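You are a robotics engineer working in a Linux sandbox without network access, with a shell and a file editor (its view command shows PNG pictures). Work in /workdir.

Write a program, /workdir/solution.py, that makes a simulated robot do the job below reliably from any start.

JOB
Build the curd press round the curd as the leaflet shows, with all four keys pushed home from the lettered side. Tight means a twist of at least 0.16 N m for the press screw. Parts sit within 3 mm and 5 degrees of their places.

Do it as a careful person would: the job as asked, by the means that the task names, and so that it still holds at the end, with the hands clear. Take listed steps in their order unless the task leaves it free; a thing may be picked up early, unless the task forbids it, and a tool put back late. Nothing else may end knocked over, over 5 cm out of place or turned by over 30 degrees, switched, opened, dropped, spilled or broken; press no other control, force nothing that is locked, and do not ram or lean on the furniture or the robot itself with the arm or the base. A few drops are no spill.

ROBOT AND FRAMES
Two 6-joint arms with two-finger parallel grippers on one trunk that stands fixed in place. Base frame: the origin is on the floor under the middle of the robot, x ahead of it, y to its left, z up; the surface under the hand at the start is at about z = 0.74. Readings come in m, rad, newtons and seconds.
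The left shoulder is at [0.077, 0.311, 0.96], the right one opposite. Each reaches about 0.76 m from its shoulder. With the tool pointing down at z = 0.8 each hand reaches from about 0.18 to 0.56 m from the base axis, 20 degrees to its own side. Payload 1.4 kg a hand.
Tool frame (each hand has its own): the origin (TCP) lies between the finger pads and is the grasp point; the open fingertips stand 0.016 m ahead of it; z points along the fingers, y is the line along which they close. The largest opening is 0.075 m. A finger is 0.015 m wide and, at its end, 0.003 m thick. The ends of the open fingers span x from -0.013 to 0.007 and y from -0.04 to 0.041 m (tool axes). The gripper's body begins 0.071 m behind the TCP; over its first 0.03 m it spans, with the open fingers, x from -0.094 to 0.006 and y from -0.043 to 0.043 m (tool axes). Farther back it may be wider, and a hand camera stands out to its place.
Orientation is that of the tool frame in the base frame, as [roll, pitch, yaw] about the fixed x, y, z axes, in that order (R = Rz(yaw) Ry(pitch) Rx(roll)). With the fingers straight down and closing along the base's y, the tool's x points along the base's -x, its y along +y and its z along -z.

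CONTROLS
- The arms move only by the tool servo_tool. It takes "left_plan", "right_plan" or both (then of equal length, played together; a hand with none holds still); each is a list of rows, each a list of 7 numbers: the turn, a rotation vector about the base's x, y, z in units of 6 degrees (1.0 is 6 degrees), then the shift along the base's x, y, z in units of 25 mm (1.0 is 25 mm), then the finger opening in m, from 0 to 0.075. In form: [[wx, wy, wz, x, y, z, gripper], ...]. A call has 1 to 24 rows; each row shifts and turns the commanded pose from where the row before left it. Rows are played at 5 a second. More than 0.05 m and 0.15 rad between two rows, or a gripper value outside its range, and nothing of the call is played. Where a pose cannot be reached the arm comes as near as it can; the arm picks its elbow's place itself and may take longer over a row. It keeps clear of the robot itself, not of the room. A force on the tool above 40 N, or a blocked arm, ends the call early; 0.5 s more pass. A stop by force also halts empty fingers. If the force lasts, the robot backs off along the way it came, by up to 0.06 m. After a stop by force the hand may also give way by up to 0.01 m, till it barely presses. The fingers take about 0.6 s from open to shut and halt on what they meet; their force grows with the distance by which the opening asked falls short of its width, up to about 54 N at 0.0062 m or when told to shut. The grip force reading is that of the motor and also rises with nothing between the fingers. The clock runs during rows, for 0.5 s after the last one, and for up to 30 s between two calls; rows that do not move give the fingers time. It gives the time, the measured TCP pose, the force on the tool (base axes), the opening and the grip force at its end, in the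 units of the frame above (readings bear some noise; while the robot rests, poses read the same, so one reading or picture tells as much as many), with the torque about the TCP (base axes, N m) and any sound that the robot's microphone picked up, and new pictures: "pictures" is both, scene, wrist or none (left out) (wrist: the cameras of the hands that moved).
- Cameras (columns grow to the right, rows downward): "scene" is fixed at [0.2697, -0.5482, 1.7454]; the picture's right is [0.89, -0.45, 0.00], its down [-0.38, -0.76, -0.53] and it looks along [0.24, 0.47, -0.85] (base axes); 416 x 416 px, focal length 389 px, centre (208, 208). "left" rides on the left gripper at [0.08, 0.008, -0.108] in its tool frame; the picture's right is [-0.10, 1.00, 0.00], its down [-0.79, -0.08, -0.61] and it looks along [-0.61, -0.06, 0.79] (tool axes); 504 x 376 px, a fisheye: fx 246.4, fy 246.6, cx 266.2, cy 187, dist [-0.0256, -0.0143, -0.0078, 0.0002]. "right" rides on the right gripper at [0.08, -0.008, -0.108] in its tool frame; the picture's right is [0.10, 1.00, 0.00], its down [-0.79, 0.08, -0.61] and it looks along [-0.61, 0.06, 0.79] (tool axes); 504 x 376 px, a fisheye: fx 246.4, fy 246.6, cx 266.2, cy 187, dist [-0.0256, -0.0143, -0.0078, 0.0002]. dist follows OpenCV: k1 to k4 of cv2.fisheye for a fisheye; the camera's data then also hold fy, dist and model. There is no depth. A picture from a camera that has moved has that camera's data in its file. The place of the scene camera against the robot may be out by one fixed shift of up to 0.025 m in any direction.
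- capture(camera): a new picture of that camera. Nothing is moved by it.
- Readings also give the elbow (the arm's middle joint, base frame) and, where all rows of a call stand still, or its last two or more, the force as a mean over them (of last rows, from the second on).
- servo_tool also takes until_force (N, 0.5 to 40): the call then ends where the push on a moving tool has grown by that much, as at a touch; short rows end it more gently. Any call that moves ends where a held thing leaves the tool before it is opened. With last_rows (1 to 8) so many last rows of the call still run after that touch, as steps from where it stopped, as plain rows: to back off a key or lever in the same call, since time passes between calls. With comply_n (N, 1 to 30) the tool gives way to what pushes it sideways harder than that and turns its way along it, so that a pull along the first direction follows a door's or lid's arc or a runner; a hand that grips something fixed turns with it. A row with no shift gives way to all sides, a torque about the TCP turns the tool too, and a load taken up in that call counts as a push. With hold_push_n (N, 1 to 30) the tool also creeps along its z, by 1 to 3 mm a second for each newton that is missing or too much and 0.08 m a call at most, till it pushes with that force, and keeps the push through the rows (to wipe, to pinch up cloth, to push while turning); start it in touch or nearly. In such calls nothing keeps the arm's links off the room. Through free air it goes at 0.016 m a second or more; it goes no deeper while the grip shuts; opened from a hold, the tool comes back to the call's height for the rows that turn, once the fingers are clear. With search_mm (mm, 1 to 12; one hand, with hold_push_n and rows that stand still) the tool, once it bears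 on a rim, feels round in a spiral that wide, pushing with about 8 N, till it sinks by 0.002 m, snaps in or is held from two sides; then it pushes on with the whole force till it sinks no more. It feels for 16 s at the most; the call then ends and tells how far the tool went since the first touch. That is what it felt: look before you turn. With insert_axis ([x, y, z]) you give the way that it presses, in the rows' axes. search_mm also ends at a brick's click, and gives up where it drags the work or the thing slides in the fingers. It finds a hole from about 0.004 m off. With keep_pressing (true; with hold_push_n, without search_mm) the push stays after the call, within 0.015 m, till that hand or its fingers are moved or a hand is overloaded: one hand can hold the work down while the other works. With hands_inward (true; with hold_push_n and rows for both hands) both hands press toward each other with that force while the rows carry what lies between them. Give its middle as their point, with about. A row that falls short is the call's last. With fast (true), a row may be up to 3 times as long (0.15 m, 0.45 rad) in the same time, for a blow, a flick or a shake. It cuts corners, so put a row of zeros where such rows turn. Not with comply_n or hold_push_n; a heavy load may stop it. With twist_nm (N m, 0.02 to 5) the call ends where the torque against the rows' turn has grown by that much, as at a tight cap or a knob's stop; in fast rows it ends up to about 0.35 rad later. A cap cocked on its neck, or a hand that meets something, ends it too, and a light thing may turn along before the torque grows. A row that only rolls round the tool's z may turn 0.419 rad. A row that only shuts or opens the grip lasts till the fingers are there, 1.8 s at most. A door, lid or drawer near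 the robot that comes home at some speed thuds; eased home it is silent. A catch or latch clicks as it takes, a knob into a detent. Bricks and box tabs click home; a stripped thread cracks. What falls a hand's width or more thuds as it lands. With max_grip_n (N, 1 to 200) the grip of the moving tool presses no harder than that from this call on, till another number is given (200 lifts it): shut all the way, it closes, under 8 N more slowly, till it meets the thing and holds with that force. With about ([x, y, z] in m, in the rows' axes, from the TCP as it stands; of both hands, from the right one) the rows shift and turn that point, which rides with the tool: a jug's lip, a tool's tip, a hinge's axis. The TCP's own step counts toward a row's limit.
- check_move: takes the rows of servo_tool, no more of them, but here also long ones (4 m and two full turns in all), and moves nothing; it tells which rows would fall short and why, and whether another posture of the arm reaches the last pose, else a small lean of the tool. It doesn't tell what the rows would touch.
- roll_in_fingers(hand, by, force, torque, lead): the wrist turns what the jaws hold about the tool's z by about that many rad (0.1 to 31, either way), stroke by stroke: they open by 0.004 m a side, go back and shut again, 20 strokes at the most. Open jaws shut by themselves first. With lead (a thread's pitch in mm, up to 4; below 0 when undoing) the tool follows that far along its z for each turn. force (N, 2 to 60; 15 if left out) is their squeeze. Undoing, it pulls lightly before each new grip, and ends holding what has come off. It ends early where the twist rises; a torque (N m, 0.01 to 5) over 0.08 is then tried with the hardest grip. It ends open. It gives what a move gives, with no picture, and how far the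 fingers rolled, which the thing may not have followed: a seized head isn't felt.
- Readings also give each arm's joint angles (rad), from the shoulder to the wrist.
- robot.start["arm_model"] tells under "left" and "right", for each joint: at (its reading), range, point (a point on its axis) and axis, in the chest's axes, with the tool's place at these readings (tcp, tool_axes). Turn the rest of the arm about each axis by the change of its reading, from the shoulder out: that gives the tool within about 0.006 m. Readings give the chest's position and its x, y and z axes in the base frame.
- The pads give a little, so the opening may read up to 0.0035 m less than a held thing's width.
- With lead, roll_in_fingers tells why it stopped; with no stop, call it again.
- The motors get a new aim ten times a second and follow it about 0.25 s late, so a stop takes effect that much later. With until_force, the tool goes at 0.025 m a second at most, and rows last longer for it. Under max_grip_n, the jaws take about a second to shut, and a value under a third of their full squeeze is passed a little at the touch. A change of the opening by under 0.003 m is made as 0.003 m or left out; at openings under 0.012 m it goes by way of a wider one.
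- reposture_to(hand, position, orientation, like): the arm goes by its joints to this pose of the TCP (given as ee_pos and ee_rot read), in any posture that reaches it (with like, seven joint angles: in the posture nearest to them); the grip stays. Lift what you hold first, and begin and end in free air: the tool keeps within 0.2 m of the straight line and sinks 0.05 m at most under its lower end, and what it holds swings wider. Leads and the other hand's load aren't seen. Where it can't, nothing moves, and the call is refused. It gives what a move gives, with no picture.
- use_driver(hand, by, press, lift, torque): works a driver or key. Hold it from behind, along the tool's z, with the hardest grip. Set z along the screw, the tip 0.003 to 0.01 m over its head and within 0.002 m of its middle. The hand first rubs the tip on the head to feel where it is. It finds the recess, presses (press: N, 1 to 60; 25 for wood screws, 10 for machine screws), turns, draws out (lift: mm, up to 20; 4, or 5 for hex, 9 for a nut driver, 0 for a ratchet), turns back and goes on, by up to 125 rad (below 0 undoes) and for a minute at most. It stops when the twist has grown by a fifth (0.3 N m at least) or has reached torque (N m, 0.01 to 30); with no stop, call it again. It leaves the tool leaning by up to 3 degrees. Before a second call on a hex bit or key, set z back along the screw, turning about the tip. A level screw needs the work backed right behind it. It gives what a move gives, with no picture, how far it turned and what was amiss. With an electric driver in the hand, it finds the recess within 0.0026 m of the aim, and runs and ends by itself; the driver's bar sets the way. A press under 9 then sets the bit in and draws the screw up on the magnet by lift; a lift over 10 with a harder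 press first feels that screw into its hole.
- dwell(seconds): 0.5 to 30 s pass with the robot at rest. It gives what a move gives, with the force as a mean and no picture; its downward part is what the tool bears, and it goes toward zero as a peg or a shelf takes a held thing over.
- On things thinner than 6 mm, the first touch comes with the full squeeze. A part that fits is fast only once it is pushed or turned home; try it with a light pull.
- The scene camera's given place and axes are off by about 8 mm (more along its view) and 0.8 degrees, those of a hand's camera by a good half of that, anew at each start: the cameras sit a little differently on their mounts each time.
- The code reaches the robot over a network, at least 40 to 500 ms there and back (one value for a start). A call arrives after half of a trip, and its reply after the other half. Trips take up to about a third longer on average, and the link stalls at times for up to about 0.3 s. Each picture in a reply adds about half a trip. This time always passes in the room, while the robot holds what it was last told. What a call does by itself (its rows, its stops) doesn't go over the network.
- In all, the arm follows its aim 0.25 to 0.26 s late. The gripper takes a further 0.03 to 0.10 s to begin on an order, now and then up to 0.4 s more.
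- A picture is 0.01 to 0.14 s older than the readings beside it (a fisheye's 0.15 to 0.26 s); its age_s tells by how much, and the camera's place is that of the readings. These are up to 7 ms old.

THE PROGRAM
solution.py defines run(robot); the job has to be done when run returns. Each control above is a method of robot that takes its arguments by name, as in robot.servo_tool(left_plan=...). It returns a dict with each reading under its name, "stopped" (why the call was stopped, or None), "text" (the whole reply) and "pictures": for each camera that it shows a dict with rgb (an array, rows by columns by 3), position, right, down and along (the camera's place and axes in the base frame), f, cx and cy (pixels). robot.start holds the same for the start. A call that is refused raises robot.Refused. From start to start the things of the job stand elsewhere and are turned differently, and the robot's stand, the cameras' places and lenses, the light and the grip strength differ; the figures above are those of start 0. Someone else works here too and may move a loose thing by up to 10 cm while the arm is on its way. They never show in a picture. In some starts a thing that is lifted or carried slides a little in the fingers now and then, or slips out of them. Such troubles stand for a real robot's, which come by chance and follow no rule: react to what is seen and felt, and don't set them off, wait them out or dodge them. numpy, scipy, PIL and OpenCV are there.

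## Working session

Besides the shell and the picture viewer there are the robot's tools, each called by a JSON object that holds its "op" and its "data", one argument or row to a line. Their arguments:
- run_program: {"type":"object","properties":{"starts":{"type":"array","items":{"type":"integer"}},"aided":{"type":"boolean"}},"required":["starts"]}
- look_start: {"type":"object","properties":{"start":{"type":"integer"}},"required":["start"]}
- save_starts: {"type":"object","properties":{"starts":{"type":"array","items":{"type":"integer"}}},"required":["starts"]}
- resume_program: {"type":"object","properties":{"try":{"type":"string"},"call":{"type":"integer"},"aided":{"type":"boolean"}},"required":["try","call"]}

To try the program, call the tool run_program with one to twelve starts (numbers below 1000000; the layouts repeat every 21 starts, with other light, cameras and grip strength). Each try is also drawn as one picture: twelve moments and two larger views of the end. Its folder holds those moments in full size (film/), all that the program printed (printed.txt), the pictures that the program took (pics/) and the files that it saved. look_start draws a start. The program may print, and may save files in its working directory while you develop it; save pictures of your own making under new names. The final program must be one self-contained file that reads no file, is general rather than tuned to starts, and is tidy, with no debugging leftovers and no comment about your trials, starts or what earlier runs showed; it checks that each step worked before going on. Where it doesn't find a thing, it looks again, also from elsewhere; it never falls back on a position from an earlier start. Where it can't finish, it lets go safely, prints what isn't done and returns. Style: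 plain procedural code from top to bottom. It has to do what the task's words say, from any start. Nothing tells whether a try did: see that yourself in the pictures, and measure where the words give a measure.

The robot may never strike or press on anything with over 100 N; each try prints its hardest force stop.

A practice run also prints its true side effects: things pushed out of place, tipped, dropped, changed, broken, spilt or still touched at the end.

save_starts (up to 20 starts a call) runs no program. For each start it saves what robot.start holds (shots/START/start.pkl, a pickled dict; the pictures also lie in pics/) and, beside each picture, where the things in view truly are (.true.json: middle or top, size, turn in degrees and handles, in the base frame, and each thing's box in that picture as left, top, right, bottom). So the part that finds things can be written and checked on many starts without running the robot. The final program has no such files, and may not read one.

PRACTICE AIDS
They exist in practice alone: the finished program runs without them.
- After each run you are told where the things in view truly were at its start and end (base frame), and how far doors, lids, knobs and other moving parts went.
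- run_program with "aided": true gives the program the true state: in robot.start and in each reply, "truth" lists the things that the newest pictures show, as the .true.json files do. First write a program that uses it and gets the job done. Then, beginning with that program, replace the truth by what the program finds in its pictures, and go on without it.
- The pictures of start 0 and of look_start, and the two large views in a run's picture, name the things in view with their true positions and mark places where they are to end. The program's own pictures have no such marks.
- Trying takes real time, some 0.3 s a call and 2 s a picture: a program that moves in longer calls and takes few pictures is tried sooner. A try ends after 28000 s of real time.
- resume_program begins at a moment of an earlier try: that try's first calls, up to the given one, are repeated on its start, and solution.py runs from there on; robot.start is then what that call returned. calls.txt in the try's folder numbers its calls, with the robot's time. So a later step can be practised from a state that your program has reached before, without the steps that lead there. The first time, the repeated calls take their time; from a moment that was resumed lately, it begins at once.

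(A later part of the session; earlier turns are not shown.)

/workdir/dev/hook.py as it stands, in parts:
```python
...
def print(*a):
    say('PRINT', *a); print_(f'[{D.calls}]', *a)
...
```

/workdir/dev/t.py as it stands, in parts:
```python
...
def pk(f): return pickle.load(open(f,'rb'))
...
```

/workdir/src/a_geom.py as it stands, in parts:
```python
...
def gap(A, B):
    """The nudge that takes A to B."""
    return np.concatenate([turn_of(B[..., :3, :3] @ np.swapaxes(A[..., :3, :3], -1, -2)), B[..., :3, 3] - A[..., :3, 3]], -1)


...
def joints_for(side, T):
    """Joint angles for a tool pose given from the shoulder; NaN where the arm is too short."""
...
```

```bash
cd /workdir; cat > dev/x8.py <<'E'
exec(open('/workdir/dev/truth.py').read())
np.set_printoptions(precision=1,floatmode='fixed',sign=' ',linewidth=220)
M=pk('runs/012_start0/moves.pkl')
print(M[30][4]['text'])
q0=joints_for(1,M[0][3]);T0=M[0][3]
for tag,steps,C,T,r in M:
    c=joints_for(1,C);q=joints_for(1,T)
    print(f'{tag:7s}',round(r['time'],2),'cmd',(c-q0)*1e3,'q',(q-q0)*1e3,'lag',(c-q)*1e3,'cart',gap(C,T)*1e3,np.array(r['left_contact_force']))
E
python3 dev/x8.py | cut -c1-260
```

```text
time: 43.8
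left_ee_pos: [0.4196, 0.0187, 0.8795]
left_ee_rot: [-3.126, 0.08, 2.881]
left_contact_force: [-2.5, 2.0, -1.0]
left_ft_torque: [-0.06, 0.0, -0.02]
left_gripper_width: 0.0751
left_gripper_force: 0.0
left_joint angles: [0.634, 0.894, 0.0, 0.93, 1.239, 1.587, 0.374]
left_elbow: [0.2419, 0.1661, 1.1261]
right_ee_pos: [0.3064, -0.1396, 0.9775]
right_ee_rot: [3.138, 0.014, 3.14]
right_contact_force: [-0.2, 0.0, -0.3]
right_ft_torque: [0.0, 0.01, 0.03]
right_gripper_width: 0.0751
right_gripper_force: 0.1
right_joint angles: [0.506, 0.215, 0.0, 1.595, 1.319, 1.574, 0.506]
right_elbow: [0.1271, -0.2629, 1.2181]
left joints allow a turn about the tool's z of: [2.443, -1.571]
chest position: [0.0001, -0.0, 0.9601]
chest axes: [[1.0, 0.0, 0.0], [0.0, 1.0, 0.0], [0.0, 0.0, 1.0]]
z0.001  5.8 cmd [  3.6   9.7 -13.4   4.0   5.8   2.0] q [ 0.0  0.0  0.0  0.0  0.0  0.0] lag [  3.6   9.7 -13.4   4.0   5.8   2.0] cart [-4.7  3.1  1.1 -0.8  1.5  1.1] [-1.6  2.0  0.0]
z0.001  7.1 cmd [  3.6   9.7 -13.4   4.0   5.8   2.0] q [ 0.2  0.3 -0.6  0.3  0.0  0.2] lag [  3.4   9.4 -12.8   3.7   5.8   1.9] cart [-4.7  3.1  1.1 -0.8  1.4  1.1] [-1.8  2.5 -0.4]
z0.001  8.4 cmd [  3.6   9.7 -13.4   4.0   5.8   2.0] q [ 0.2  0.3 -0.6  0.3  0.0  0.2] lag [  3.4   9.4 -12.8   3.7   5.8   1.9] cart [-4.7  3.1  1.1 -0.8  1.4  1.1] [-2.2  1.4 -0.1]
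z0.001  9.7 cmd [  3.6   9.7 -13.4   4.0   5.8   2.0] q [ 0.2  0.3 -0.6  0.3  0.0  0.2] lag [  3.4   9.4 -12.8   3.7   5.8   1.9] cart [-4.7  3.1  1.1 -0.8  1.4  1.1] [-1.6  2.9 -1.4]
z0.001  10.9 cmd [  3.6   9.7 -13.4   4.0   5.8   2.0] q [ 0.2  0.3 -0.6  0.3  0.0  0.2] lag [  3.4   9.4 -12.8   3.7   5.8   1.9] cart [-4.7  3.1  1.1 -0.8  1.4  1.1] [-2.2  1.7 -0.2]
z0.001  12.2 cmd [  3.6   9.7 -13.4   4.0   5.8   2.0] q [ 0.0  0.8 -1.5  0.7  0.0  0.0] lag [  3.5   8.9 -12.0   3.4   5.8   2.0] cart [-4.7  3.1  1.1 -0.7  1.4  1.1] [-2.6  1.3  0.2]
z0.001  13.5 cmd [  3.6   9.7 -13.4   4.0   5.8   2.0] q [ 0.0  0.8 -1.5  0.7  0.0  0.0] lag [  3.5   8.9 -12.0   3.4   5.8   2.0] cart [-4.7  3.1  1.1 -0.7  1.4  1.1] [-1.8  1.7 -0.3]
z0.001  14.7 cmd [  3.6   9.7 -13.4   4.0   5.8   2.0] q [ 0.0  0.8 -1.5  0.7  0.0  0.0] lag [  3.5   8.9 -12.0   3.4   5.8   2.0] cart [-4.7  3.1  1.1 -0.7  1.4  1.1] [-1.7  1.9 -0.3]
z0.001  16.0 cmd [  3.6   9.7 -13.5   4.0   5.8   2.0] q [ 0.0  0.8 -1.5  0.7  0.0  0.0] lag [  3.5   8.9 -12.0   3.4   5.8   2.0] cart [-4.7  3.1  1.1 -0.7  1.4  1.1] [-2.4  1.7 -1.0]
z0.001  17.2 cmd [  3.6   9.7 -13.5   4.0   5.8   2.0] q [ 0.2  1.2 -2.1  0.9  0.0  0.2] lag [  3.4   8.5 -11.4   3.1   5.8   1.8] cart [-4.7  3.1  1.1 -0.7  1.3  1.1] [-2.1  2.0  0.1]
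z0.001  18.5 cmd [  3.6   9.7 -13.5   4.0   5.8   2.0] q [ 0.2  1.2 -2.1  0.9  0.0  0.2] lag [  3.4   8.5 -11.4   3.1   5.8   1.8] cart [-4.7  3.1  1.1 -0.7  1.3  1.1] [-1.7  1.5 -0.5]
z0.001  19.7 cmd [  3.6   9.7 -13.5   4.0   5.8   2.0] q [ 0.2  1.2 -1.7  0.6  0.0  0.2] lag [  3.4   8.5 -11.7   3.5   5.8   1.8] cart [-4.7  3.1  1.1 -0.7  1.3  1.0] [-1.6  1.5 -0.6]
z0.01   21.0 cmd [  3.6   9.7 -13.5   4.1   5.8   2.0] q [ 0.2  1.2 -1.7  0.6  0.0  0.2] lag [  3.4   8.5 -11.8   3.5   5.8   1.8] cart [-4.7  3.1  1.1 -0.7  1.3  1.0] [-1.3  2.2 -1.3]
z0.01   22.3 cmd [  3.6   9.7 -13.5   4.1   5.8   2.0] q [ 0.2  1.2 -1.7  0.6  0.0  0.2] lag [  3.4   8.5 -11.8   3.6   5.8   1.8] cart [-4.7  3.1  1.1 -0.7  1.3  1.0] [-1.7  1.8  0.2]
z0.01   23.6 cmd [  3.6   9.7 -13.6   4.2   5.8   2.0] q [ 0.5 -1.4  2.7 -3.2  0.7 -0.5] lag [  3.0  11.1 -16.3   7.4   5.1   2.6] cart [-5.2  1.2  0.1 -0.7  1.3  1.0] [-1.6  2.0 -0.4]
z0.01   24.8 cmd [  3.6   9.7 -13.6   4.2   5.8   2.0] q [ 0.4 -0.9  1.9 -2.8  0.7 -0.7] lag [  3.2  10.6 -15.5   7.0   5.1   2.7] cart [-5.2  1.2  0.1 -0.6  1.3  1.0] [-0.7  1.2 -0.2]
z0.01   26.1 cmd [  3.6   9.7 -13.7   4.2   5.8   2.0] q [ 0.4 -0.9  1.9 -2.8  0.7 -0.7] lag [  3.2  10.6 -15.5   7.1   5.1   2.7] cart [-5.2  1.2  0.1 -0.6  1.3  1.0] [-1.6  1.4 -0.1]
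z0.01   27.4 cmd [  3.6   9.7 -13.7   4.3   5.8   2.0] q [ 0.4 -0.9  1.9 -2.8  0.7 -0.7] lag [  3.2  10.6 -15.6   7.1   5.1   2.7] cart [-5.2  1.2  0.1 -0.6  1.3  1.0] [-0.7  0.4  0.3]
z0.01   28.6 cmd [  3.6   9.7 -13.7   4.3   5.8   2.0] q [ 0.4 -0.9  1.9 -2.8  0.7 -0.7] lag [  3.2  10.6 -15.6   7.1   5.1   2.7] cart [-5.2  1.2  0.1 -0.6  1.3  0.9] [-1.9  1.1  0.4]
z0.01   29.9 cmd [  3.6   9.7 -13.8   4.4   5.8   2.0] q [ 0.4 -0.9  1.9 -2.8  0.7 -0.7] lag [  3.2  10.6 -15.6   7.2   5.1   2.7] cart [-5.2  1.2  0.1 -0.6  1.3  0.9] [-2.0  1.3 -1.2]
z0.01   31.1 cmd [  3.6   9.7 -13.8   4.4   5.8   2.0] q [ 0.4 -0.9  1.9 -2.8  0.7 -0.7] lag [  3.2  10.6 -15.7   7.2   5.1   2.7] cart [-5.2  1.2  0.1 -0.6  1.3  0.9] [-1.6  1.4 -0.2]
z0.01   32.4 cmd [  3.6   9.7 -13.8   4.4   5.8   2.0] q [ 0.4 -0.9  2.2 -3.2  0.7 -0.7] lag [  3.2  10.6 -16.1   7.6   5.1   2.7] cart [-5.2  1.2  0.1 -0.6  1.3  0.8] [-1.1  1.3 -0.1]
z0.01   33.6 cmd [  3.6   9.7 -13.9   4.5   5.8   2.0] q [ 0.4 -0.9  2.2 -3.2  0.7 -0.7] lag [  3.2  10.6 -16.1   7.7   5.1   2.7] cart [-5.2  1.2  0.1 -0.6  1.3  0.8] [-1.9  1.7  0.2]
z0.01   34.9 cmd [  3.6   9.7 -13.9   4.5   5.8   2.0] q [ 0.4 -0.9  2.2 -3.2  0.7 -0.7] lag [  3.2  10.6 -16.2   7.7   5.1   2.7] cart [-5.2  1.2  0.1 -0.6  1.3  0.8] [-1.0  1.3  0.7]
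z0.1    36.1 cmd [  3.6   9.7 -14.3   4.9   5.8   2.0] q [ 1.9  3.5 -7.4  2.0  0.7 -0.2] lag [ 1.7  6.2 -6.9  2.9  5.1  2.2] cart [-5.2  1.2 -0.9 -0.4  0.3  1.1] [-1.5  1.0 -0.5]
z0.1    37.5 cmd [  3.6   9.7 -14.7   5.3   5.8   2.0] q [ 1.1  5.6 -9.9  2.5  0.7 -0.9] lag [ 2.5  4.1 -4.8  2.8  5.1  3.0] cart [-5.2  1.2 -0.9  0.1  0.4  0.7] [-2.7  1.7 -0.1]
z0.1    38.7 cmd [  3.6   9.7 -15.0   5.7   5.8   2.0] q [  1.4   7.5 -17.0   6.7   1.0  -0.7] lag [ 2.2  2.2  1.9 -1.1  4.8  2.7] cart [-5.5  0.2 -0.9  0.5  0.0  1.5] [-2.8  1.8 -0.4]
z0.1    40.0 cmd [  3.6   9.6 -15.4   6.1   5.8   2.0] q [  2.8   6.8 -15.0   5.4   1.2   1.7] lag [ 0.8  2.9 -0.5  0.6  4.6  0.3] cart [-5.5  0.2  0.1 -0.0 -0.5  1.2] [-4.4  3.7 -1.1]
z0.1    41.3 cmd [  3.6   9.6 -15.8   6.5   5.8   2.0] q [  2.2   6.9 -18.2   5.9   0.0   1.0] lag [ 1.4  2.7  2.4  0.6  5.8  1.0] cart [-7.9 -1.2 -0.1  0.6 -0.8  1.8] [-2.6  2.4 -0.5]
z0.1    42.5 cmd [  3.6   9.6 -16.2   6.8   5.8   2.0] q [  2.2   6.9 -18.2   5.9   0.0   1.0] lag [ 1.4  2.7  2.0  1.0  5.8  1.0] cart [-7.9 -1.2 -0.1  0.6 -0.8  1.7] [-3.2  3.0 -0.9]
z0.1    43.8 cmd [  3.6   9.6 -16.6   7.2   5.8   2.0] q [  2.3   7.3 -18.8   6.2   0.1   1.2] lag [ 1.2  2.4  2.2  1.1  5.7  0.9] cart [-7.9 -1.2 -0.1  0.6 -0.9  1.6] [-2.5  2.0 -1.0]
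z0.1    45.0 cmd [  3.6   9.6 -16.9   7.6   5.8   2.0] q [  2.4   5.9 -18.3   7.1   0.1   1.3] lag [ 1.1  3.7  1.4  0.6  5.7  0.8] cart [-7.9 -1.2 -0.1  0.4 -0.8  2.0] [-3.1  2.3 -1.0]
z0.1    46.3 cmd [  3.6   9.6 -17.3   8.0   5.8   2.0] q [  2.4   5.9 -18.3   7.1   0.1   1.3] lag [ 1.1  3.7  1.0  0.9  5.7  0.8] cart [-7.9 -1.2 -0.1  0.4 -0.8  1.9] [-2.0  1.2 -0.2]
z0.1    47.5 cmd [  3.6   9.6 -17.7   8.4   5.8   2.0] q [  2.6   6.3 -19.0   7.3   0.1   1.4] lag [ 1.0  3.3  1.3  1.0  5.7  0.6] cart [-7.9 -1.2 -0.1  0.4 -0.9  1.8] [-3.4  2.4 -1.0]
z0.1    48.8 cmd [  3.6   9.6 -18.1   8.8   5.8   2.0] q [  2.5   6.8 -19.8   7.7   0.1   1.3] lag [ 1.1  2.8  1.8  1.0  5.7  0.7] cart [-7.9 -1.2 -0.1  0.5 -0.9  1.7] [-2.5  1.6 -0.7]
z0.1    50.0 cmd [  3.6   9.6 -18.5   9.2   5.8   2.0] q [  2.5   6.8 -19.8   7.7   0.1   1.3] lag [ 1.1  2.8  1.4  1.4  5.7  0.7] cart [-7.9 -1.2 -0.1  0.5 -0.9  1.6] [-3.2  2.0  0.0]
z0.3    51.3 cmd [  3.6   9.5 -19.6  10.3   5.8   2.0] q [  2.5   6.8 -19.8   7.7   0.1   1.3] lag [ 1.1  2.8  0.2  2.6  5.7  0.7] cart [-7.9 -1.2 -0.1  0.5 -0.9  1.3] [-1.2  1.6  0.0]
z0.3    52.6 cmd [  3.6   9.5 -20.8  11.5   5.8   2.0] q [  2.6   7.1 -20.5   8.0   0.1   1.5] lag [ 0.9  2.4 -0.3  3.5  5.7  0.6] cart [-7.9 -1.2 -0.1  0.5 -1.0  1.0] [-2.2  2.3  0.3]
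z0.3    53.8 cmd [  3.6   9.5 -21.9  12.7   5.8   2.0] q [  2.6   7.1 -20.5   8.0   0.1   1.5] lag [ 0.9  2.4 -1.4  4.7  5.7  0.6] cart [-7.9 -1.2 -0.1  0.5 -1.0  0.7] [-2.7  1.8 -1.0]
z0.3    55.1 cmd [  3.6   9.5 -23.1  13.9   5.8   2.0] q [  3.0   7.8 -25.3  12.1   0.1   1.8] lag [ 0.6  1.7  2.2  1.7  5.7  0.2] cart [-7.9 -1.2 -0.1  0.5 -1.2  1.3] [-3.7  2.4 -1.5]
z0.3    56.3 cmd [  3.6   9.5 -24.2  15.0   5.8   2.0] q [  2.9   6.9 -23.8  11.5   0.1   1.8] lag [ 0.6  2.5 -0.5  3.6  5.7  0.3] cart [-7.9 -1.2 -0.1  0.4 -1.1  1.0] [-2.4  2.0 -0.7]
z0.3    57.5 cmd [  3.6   9.5 -25.4  16.2   5.8   2.0] q [  2.9  13.4 -38.5  17.8   0.8   1.7] lag [ 0.6 -3.9 13.1 -1.6  5.0  0.3] cart [-8.4 -3.1 -0.1  1.7 -1.9  1.4] [ 1.5 -1.3 -0.4]
z0.3    58.8 cmd [  3.6   9.4 -26.6  17.4   5.8   2.0] q [  2.2  15.1 -40.1  19.7   0.0   1.0] lag [ 1.4 -5.6 13.6 -2.3  5.8  1.0] cart [-7.9 -1.2 -0.1  1.7 -1.6  0.8] [-1.7  1.7 -0.7]
z0.3    60.1 cmd [  3.6   9.4 -27.7  18.6   5.8   2.0] q [  2.2  15.1 -40.1  19.7   0.0   1.0] lag [ 1.4 -5.6 12.4 -1.1  5.8  1.0] cart [-7.9 -1.2 -0.1  1.7 -1.6  0.5] [-1.6  1.2 -0.9]
z0.3    61.4 cmd [  3.6   9.4 -28.9  19.8   5.8   2.0] q [  2.4  13.3 -38.7  22.6   1.2   1.3] lag [ 1.2 -3.9  9.8 -2.9  4.6  0.7] cart [-5.5  0.2  0.1  1.0 -1.0  0.7] [-2.1  1.4 -0.5]
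z0.3    62.6 cmd [  3.6   9.4 -30.1  20.9   5.8   2.0] q [  2.5  11.0 -34.8  19.1   1.9   1.4] lag [ 1.0 -1.6  4.7  1.8  3.9  0.7] cart [-6.0 -1.7  0.1  1.1 -1.0  0.4] [-1.5  2.4 -1.1]
z0.3    63.8 cmd [  3.6   9.4 -31.3  22.1   5.8   2.0] q [  3.0  13.9 -43.4  26.7   1.2   1.9] lag [ 0.5 -4.5 12.1 -4.6  4.6  0.1] cart [-5.5  0.2  0.1  0.9 -1.3  1.0] [-3.0  1.6 -1.1]
z0.3    65.1 cmd [  3.6   9.4 -32.4  23.3   5.8   2.0] q [  3.1  14.8 -45.0  27.4   1.2   2.0] lag [ 0.5 -5.3 12.5 -4.1  4.5  0.1] cart [-5.5  0.2  0.1  1.0 -1.4  0.7] [-2.4  1.9 -0.4]
z1      66.4 cmd [  3.6   9.4 -36.4  27.3   5.8   2.0] q [  2.3  12.5 -41.5  27.2   0.8   1.3] lag [ 1.3 -3.1  5.1  0.1  5.0  0.8] cart [-5.2  1.2  0.1  0.7 -0.8 -0.1] [-1.7  1.1 -0.1]
z1      67.6 cmd [  3.6   9.5 -40.5  31.3   5.8   2.0] q [  3.3  12.5 -44.9  33.2   2.1   3.3] lag [ 0.2 -3.0  4.4 -1.9  3.7 -1.3] cart [-2.8  2.6  1.2 -0.0 -0.7 -0.2] [-1.5  0.1 -0.6]
z1      68.9 cmd [  3.6   9.5 -44.5  35.3   5.8   2.0] q [  3.3  12.5 -44.9  33.2   2.1   3.3] lag [ 0.2 -3.0  0.4  2.1  3.7 -1.3] cart [-2.8  2.6  1.2 -0.0 -0.7 -1.2] [-2.6  1.6  0.2]
z1      70.2 cmd [  3.6   9.6 -48.7  39.3   5.8   2.0] q [  1.7   9.4 -47.8  36.2   0.0   2.7] lag [ 1.8  0.2 -0.9  3.1  5.8 -0.6] cart [-6.2  1.5  2.0  0.4 -0.5 -0.1] [-3.1  1.7 -1.1]
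z1      71.4 cmd [  3.6   9.7 -52.8  43.4   5.8   2.0] q [  0.4  13.5 -56.9  46.0   1.2   1.5] lag [ 3.2 -3.8  4.1 -2.6  4.6  0.6] cart [-2.2  4.5  2.2  0.5  0.5 -0.6] [-6.6  5.4 -2.4]
z1      72.7 cmd [  3.6   9.9 -57.0  47.5   5.8   2.0] q [  1.6  11.4 -63.9  48.0   2.1   3.5] lag [ 1.9 -1.5  6.9 -0.5  3.7 -1.4] cart [-6.0 -1.7  3.1  1.3 -0.7  1.0] [ 0.3  0.2  1.1]
z1      73.9 cmd [  3.6  10.0 -61.3  51.6   5.8   2.0] q [  2.8  11.3 -70.2  55.1   1.7   2.7] lag [ 0.7 -1.3  8.8 -3.6  4.1 -0.7] cart [-5.7 -0.7  1.1  0.7 -1.0  1.6] [-2.7  2.6 -0.8]
z1      75.2 cmd [  3.6  10.2 -65.6  55.7   5.8   2.0] q [  1.7  12.2 -71.6  57.5   0.9   2.6] lag [ 1.9 -2.0  6.0 -1.8  4.9 -0.6] cart [-5.2  1.2  2.1  0.7 -0.5  0.6] [-2.7  1.8  0.0]
z1      76.4 cmd [  3.6  10.4 -70.0  59.8   5.8   2.0] q [  2.8  13.2 -74.8  61.9   1.1   1.8] lag [ 0.8 -2.8  4.8 -2.1  4.7  0.3] cart [-3.7  2.9  0.2  0.1 -0.6 -0.0] [-1.8  2.7 -1.8]
z1      77.7 cmd [  3.6  10.7 -74.4  64.0   5.8   2.0] q [  2.2  12.5 -82.7  68.4   0.8   1.2] lag [ 1.3 -1.8  8.3 -4.4  5.0  0.9] cart [-5.2  1.2  0.1  0.5 -0.6  1.3] [-2.8  1.4 -1.1]
z1      78.9 cmd [  3.6  11.0 -78.9  68.2   5.8   2.0] q [  2.6  12.2 -81.6  66.6   1.2   1.5] lag [ 1.0 -1.3  2.7  1.6  4.6  0.6] cart [-5.5  0.2  0.1  0.6 -0.8  0.1] [-3.2  2.5 -0.9]
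z1      80.2 cmd [  3.6  11.3 -83.4  72.4   5.8   2.0] q [  3.0  13.1 -93.5  73.2   0.9   2.8] lag [ 0.5 -1.9 10.2 -0.8  4.9 -0.8] cart [-8.4 -3.1  0.9  1.3 -1.7  1.6] [ 1.7  0.1  0.8]
y0.3    81.5 cmd [  3.1  10.1 -81.3  71.5   5.8   1.5] q [  3.2  16.8 -99.7  78.3   2.1   3.1] lag [-0.2 -6.7 18.4 -6.8  3.7 -1.5] cart [-6.0 -1.7  1.1  1.3 -1.9  1.5] [ 1.2 -0.2  0.2]
y0.3    82.7 cmd [  2.6   8.9 -79.2  70.5   5.7   1.0] q [  2.3  14.4 -88.0  74.4   2.0   2.3] lag [ 0.3 -5.5  8.9 -3.9  3.7 -1.3] cart [-2.8  2.6  1.2  0.3 -0.9 -0.2] [ 1.4 -1.3  0.1]
y0.3    84.0 cmd [  2.1   7.8 -77.1  69.6   5.7   0.6] q [  2.3  14.4 -88.0  74.4   2.0   2.3] lag [-0.2 -6.6 10.9 -4.9  3.7 -1.8] cart [-2.8  2.6  1.2  0.3 -1.2 -0.2] [ 1.3 -0.7 -0.2]
y0.3    85.2 cmd [  1.6   6.7 -75.0  68.6   5.6   0.1] q [  1.5  16.1 -90.5  77.0   1.3   2.5] lag [ 0.1 -9.4 15.4 -8.4  4.3 -2.5] cart [-2.2  4.5  2.2  0.3 -1.2 -0.3] [-1.1  0.5 -0.5]
y0.3    86.5 cmd [  1.1   5.5 -73.0  67.7   5.6  -0.4] q [  0.8  15.2 -81.7  74.1   0.4   2.0] lag [ 0.3 -9.7  8.7 -6.4  5.2 -2.4] cart [ 0.0  9.1  2.3 -0.6 -0.6 -2.0] [ 2.8 -1.6 -0.1]
y0.3    87.8 cmd [  0.6   4.4 -70.9  66.7   5.6  -0.9] q [  0.9  14.7 -80.7  73.7   0.4   2.1] lag [ -0.3 -10.3   9.8  -6.9   5.2  -3.0] cart [ 0.0  9.1  2.3 -0.7 -0.9 -2.0] [ 2.5 -1.4 -0.1]
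y0.3    89.0 cmd [  0.1   3.3 -68.8  65.8   5.5  -1.4] q [  0.9  14.7 -80.7  73.7   0.4   2.1] lag [ -0.8 -11.5  11.9  -7.8   5.2  -3.5] cart [ 0.0  9.1  2.3 -0.7 -1.2 -2.0] [ 2.8 -1.4  0.6]
y0.3    90.3 cmd [ -0.4   2.1 -66.8  64.9   5.5  -1.9] q [  0.9  14.7 -80.7  73.7   0.4   2.1] lag [ -1.3 -12.6  13.9  -8.8   5.1  -4.0] cart [ 0.0  9.1  2.3 -0.7 -1.5 -2.0] [ 1.5 -2.4 -0.1]
y0.3    91.5 cmd [ -0.9   1.0 -64.8  64.0   5.5  -2.4] q [ -0.4  16.5 -82.3  76.0   1.5   1.9] lag [ -0.6 -15.5  17.5 -12.0   4.0  -4.3] cart [ 2.4 10.5  3.5 -0.5 -1.0 -2.4] [ 3.2 -2.7  0.9]
y0.3    92.8 cmd [ -1.4  -0.1 -62.7  63.0   5.4  -2.9] q [ -0.5  16.1 -81.6  75.6   1.5   1.7] lag [ -0.9 -16.3  18.8 -12.6   3.9  -4.7] cart [ 2.4 10.5  3.5 -0.5 -1.2 -2.4] [ 3.0 -2.8 -0.7]
y0.3    94.0 cmd [ -1.9  -1.2 -60.7  62.1   5.4  -3.5] q [ -0.8  10.8 -68.0  70.5   1.3   1.5] lag [ -1.1 -12.1   7.3  -8.4   4.1  -5.0] cart [ 4.2 13.2  3.5 -1.7 -0.5 -3.3] [ 2.4 -2.2 -0.6]
y0.3    95.3 cmd [ -2.4  -2.3 -58.7  61.2   5.3  -4.0] q [ -0.6   8.6 -64.1  67.0   2.0   0.7] lag [ -1.8 -10.9   5.4  -5.8   3.4  -4.6] cart [ 3.7 11.3  2.5 -1.6 -0.8 -3.3] [ 2.3 -2.4  0.3]
y1      96.6 cmd [ -4.1  -6.0 -52.0  58.2   5.2  -5.6] q [ -2.1   3.2 -56.0  63.9   1.0  -0.8] lag [-2.1 -9.3  4.0 -5.7  4.3 -4.8] cart [ 2.7 11.5  2.5 -1.9 -0.9 -2.9] [ 10.0 -10.2   2.0]
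y1      98.0 cmd [ -5.8  -9.7 -45.5  55.2   5.1  -7.3] q [ -2.0   0.1 -47.7  61.3   2.1  -0.7] lag [-3.8 -9.7  2.2 -6.1  3.0 -6.6] cart [ 5.1 12.9  2.6 -2.7 -1.1 -3.5] [ 3.5 -3.0  0.6]
y1      99.2 cmd [ -7.5 -13.3 -39.0  52.3   5.0  -9.0] q [ -4.7  -2.7 -41.9  58.2   1.9  -3.4] lag [ -2.8 -10.6   2.9  -5.9   3.0  -5.6] cart [ 5.1 12.9  2.6 -2.3 -0.8 -3.7] [ 2.6 -2.4  0.4]
y1      100.5 cmd [ -9.2 -16.8 -32.5  49.4   4.8 -10.7] q [ -4.2  -5.8 -40.9  60.5   2.0  -2.8] lag [ -5.0 -11.0   8.4 -11.0   2.9  -7.9] cart [ 5.1 12.9  2.6 -2.9 -1.7 -2.5] [ 2.4 -2.4  0.1]
y1      101.7 cmd [-10.9 -20.4 -26.2  46.6   4.7 -12.4] q [ -7.2 -10.2 -30.3  54.1   1.8  -5.9] lag [ -3.7 -10.2   4.1  -7.6   2.9  -6.5] cart [ 5.1 12.9  2.6 -2.6 -1.1 -3.2] [ 1.8 -2.0  1.0]
y1      103.0 cmd [-12.6 -23.9 -19.9  43.7   4.6 -14.1] q [ -7.3  -9.7 -31.2  54.5   1.8  -6.0] lag [ -5.3 -14.2  11.3 -10.8   2.8  -8.1] cart [ 5.1 12.9  2.6 -2.5 -2.1 -3.2] [ 3.2 -3.0 -0.1]
y1      104.3 cmd [-14.3 -27.3 -13.7  41.0   4.5 -15.8] q [-10.5 -14.7 -21.0  49.2   1.6  -9.1] lag [ -3.8 -12.6   7.2  -8.3   2.9  -6.7] cart [ 5.1 12.9  2.6 -2.3 -1.4 -3.5] [ 3.1 -2.2  0.4]
y1      105.6 cmd [-16.0 -30.7  -7.6  38.2   4.3 -17.5] q [-10.8 -18.4 -14.8  46.7   1.6  -9.5] lag [ -5.2 -12.4   7.2  -8.5   2.8  -8.0] cart [ 5.1 12.9  2.6 -2.7 -1.9 -3.4] [ 2.1 -1.4 -0.2]
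y1      106.8 cmd [-17.7 -34.1  -1.5  35.5   4.2 -19.2] q [-14.4 -25.0  -4.7  41.0   1.1 -13.1] lag [-3.3 -9.2  3.2 -5.5  3.1 -6.1] cart [ 3.7 11.3  2.5 -2.2 -1.2 -3.0] [ 0.7 -1.5 -1.0]
y1      108.1 cmd [-19.4 -37.5   4.5  32.8   4.1 -20.9] q [-14.2 -24.6  -5.3  41.2   1.1 -12.9] lag [ -5.2 -12.9   9.8  -8.4   3.0  -8.0] cart [ 3.7 11.3  2.5 -2.2 -2.3 -3.0] [ 0.7 -0.4 -1.2]
y1      109.3 cmd [-21.2 -40.8  10.4  30.2   4.0 -22.6] q [-16.8 -27.6  -0.8  39.6   1.0 -15.5] lag [ -4.3 -13.2  11.2  -9.4   3.0  -7.1] cart [ 3.7 11.3  2.5 -1.9 -2.0 -2.8] [ 2.7 -2.4  1.0]
y1      110.6 cmd [-22.9 -44.1  16.3  27.6   3.8 -24.3] q [-18.9 -34.5  15.3  33.0   2.0 -17.5] lag [-4.0 -9.7  1.1 -5.4  1.8 -6.8] cart [ 6.1 12.7  2.7 -2.7 -1.0 -3.7] [ 2.2 -2.9  0.0]
toggle  111.9 cmd [-26.5 -29.1 -30.4  59.2   3.6 -27.9] q [-23.1 -31.8 -31.4  56.7   1.7 -22.2] lag [-3.4  2.8  1.0  2.5  1.9 -5.7] cart [-5.5 -3.9  2.2 -0.3 -2.3  1.4] [-6.0  4.8 -1.7]
toggle  113.1 cmd [-22.9 -44.1  16.3  27.6   3.8 -24.3] q [-21.5 -29.3  10.0  36.7   0.4 -22.1] lag [ -1.4 -14.9   6.4  -9.2   3.5  -2.3] cart [ 7.2 16.5  0.7 -2.1 -0.1 -4.6] [ 2.9 -2.1  0.5]
toggle  114.4 cmd [-26.5 -29.1 -30.4  59.2   3.6 -27.9] q [-23.4 -31.8 -20.4  51.0   1.8 -22.3] lag [ -3.1   2.7 -10.0   8.2   1.7  -5.6] cart [-2.3  0.4  2.3 -1.2 -1.5 -1.3] [-2.7  1.3 -1.1]
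toggle  115.6 cmd [-22.9 -44.1  16.3  27.6   3.8 -24.3] q [-21.4 -35.7  20.9  31.6   1.6 -22.0] lag [-1.5 -8.5 -4.6 -4.0  2.2 -2.4] cart [ 7.9 15.3  0.7 -2.8  0.6 -4.5] [ 3.8 -2.5  0.1]
toggle  116.9 cmd [-26.5 -29.1 -30.4  59.2   3.6 -27.9] q [-23.6 -32.9 -28.8  55.1   1.6 -23.7] lag [-2.9  3.8 -1.6  4.1  2.0 -4.2] cart [-5.5 -3.9  1.2 -0.3 -2.0  1.2] [-2.7  0.6 -0.7]
toggle  118.2 cmd [-22.9 -44.1  16.3  27.6   3.8 -24.3] q [-23.2 -38.1  16.2  32.0   0.8 -23.9] lag [ 0.3 -6.1  0.1 -4.4  3.1 -0.4] cart [ 3.4 10.3  0.5 -1.4  0.5 -2.4] [ 8.5 -5.6  0.8]
toggle  119.5 cmd [-26.5 -29.1 -30.4  59.2   3.6 -27.9] q [-23.7 -33.3 -34.1  55.8   2.4 -23.0] lag [-2.8  4.2  3.7  3.4  1.2 -5.0] cart [-7.8 -8.5  2.1  0.7 -2.5  2.6] [-2.9  2.6 -1.0]
toggle  120.7 cmd [-22.9 -44.1  16.3  27.6   3.8 -24.3] q [-23.1 -33.0   8.1  36.4   1.4 -22.8] lag [  0.3 -11.1   8.2  -8.8   2.4  -1.5] cart [ 4.6 11.0  1.6 -0.9  0.2 -2.6] [ 2.4 -0.9 -0.4]
toggle  122.0 cmd [-26.5 -29.1 -30.4  59.2   3.6 -27.9] q [-25.4 -32.7 -33.3  55.9   0.6 -24.6] lag [-1.1  3.6  2.9  3.2  2.9 -3.3] cart [-8.2 -6.3  2.0  0.8 -1.9  2.2] [-3.8  1.6 -0.3]
toggle  123.2 cmd [-22.9 -44.1  16.3  27.6   3.8 -24.3] q [-22.4 -30.9  -1.4  42.4   0.8 -24.1] lag [ -0.5 -13.2  17.7 -14.9   3.1  -0.3] cart [ 3.4 10.3 -0.5 -0.6 -0.5 -1.2] [ 1.3 -1.6  0.1]
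toggle  124.5 cmd [-26.5 -29.1 -30.4  59.2   3.6 -27.9] q [-23.4 -33.1 -36.6  59.1   2.0 -23.6] lag [-3.1  4.1  6.2  0.1  1.6 -4.3] cart [-7.5 -7.5  1.1  0.4 -2.5  3.2] [-3.2  2.6  0.2]
toggle  125.7 cmd [-22.9 -44.1  16.3  27.6   3.8 -24.3] q [-22.1 -30.5   1.9  39.1   1.8 -22.8] lag [ -0.8 -13.6  14.4 -11.6   2.0  -1.5] cart [ 4.4 10.0  0.6 -0.6 -0.5 -2.2] [ 2.3 -0.5  0.8]
toggle  127.0 cmd [-26.5 -29.1 -30.4  59.2   3.6 -27.9] q [-25.4 -33.2 -32.4  56.4   0.3 -24.5] lag [-1.1  4.1  2.0  2.8  3.3 -3.4] cart [-8.0 -5.3  2.0  0.5 -1.8  2.2] [-3.5  2.6 -0.5]
toggle  128.3 cmd [-22.9 -44.1  16.3  27.6   3.8 -24.3] q [-22.6 -32.0   7.6  37.1   1.9 -24.2] lag [ -0.3 -12.1   8.7  -9.6   1.9  -0.1] cart [ 5.9 11.7 -0.3 -1.1  0.2 -2.9] [ 1.9 -2.1 -0.5]
toggle  129.5 cmd [-26.5 -29.1 -30.4  59.2   3.6 -27.9] q [-23.8 -32.0 -32.7  54.9   1.5 -25.0] lag [-2.7  2.9  2.3  4.3  2.0 -3.0] cart [-7.3 -6.5  0.1  0.5 -2.4  1.7] [-1.9  1.5  0.4]
toggle  130.8 cmd [-22.9 -44.1  16.3  27.6   3.8 -24.3] q [-22.5 -30.4  -0.3  41.2   1.8 -22.2] lag [ -0.4 -13.7  16.6 -13.6   2.0  -2.2] cart [ 4.4 10.0  1.6 -0.5 -0.4 -1.7] [ 1.7 -2.6  0.4]
```

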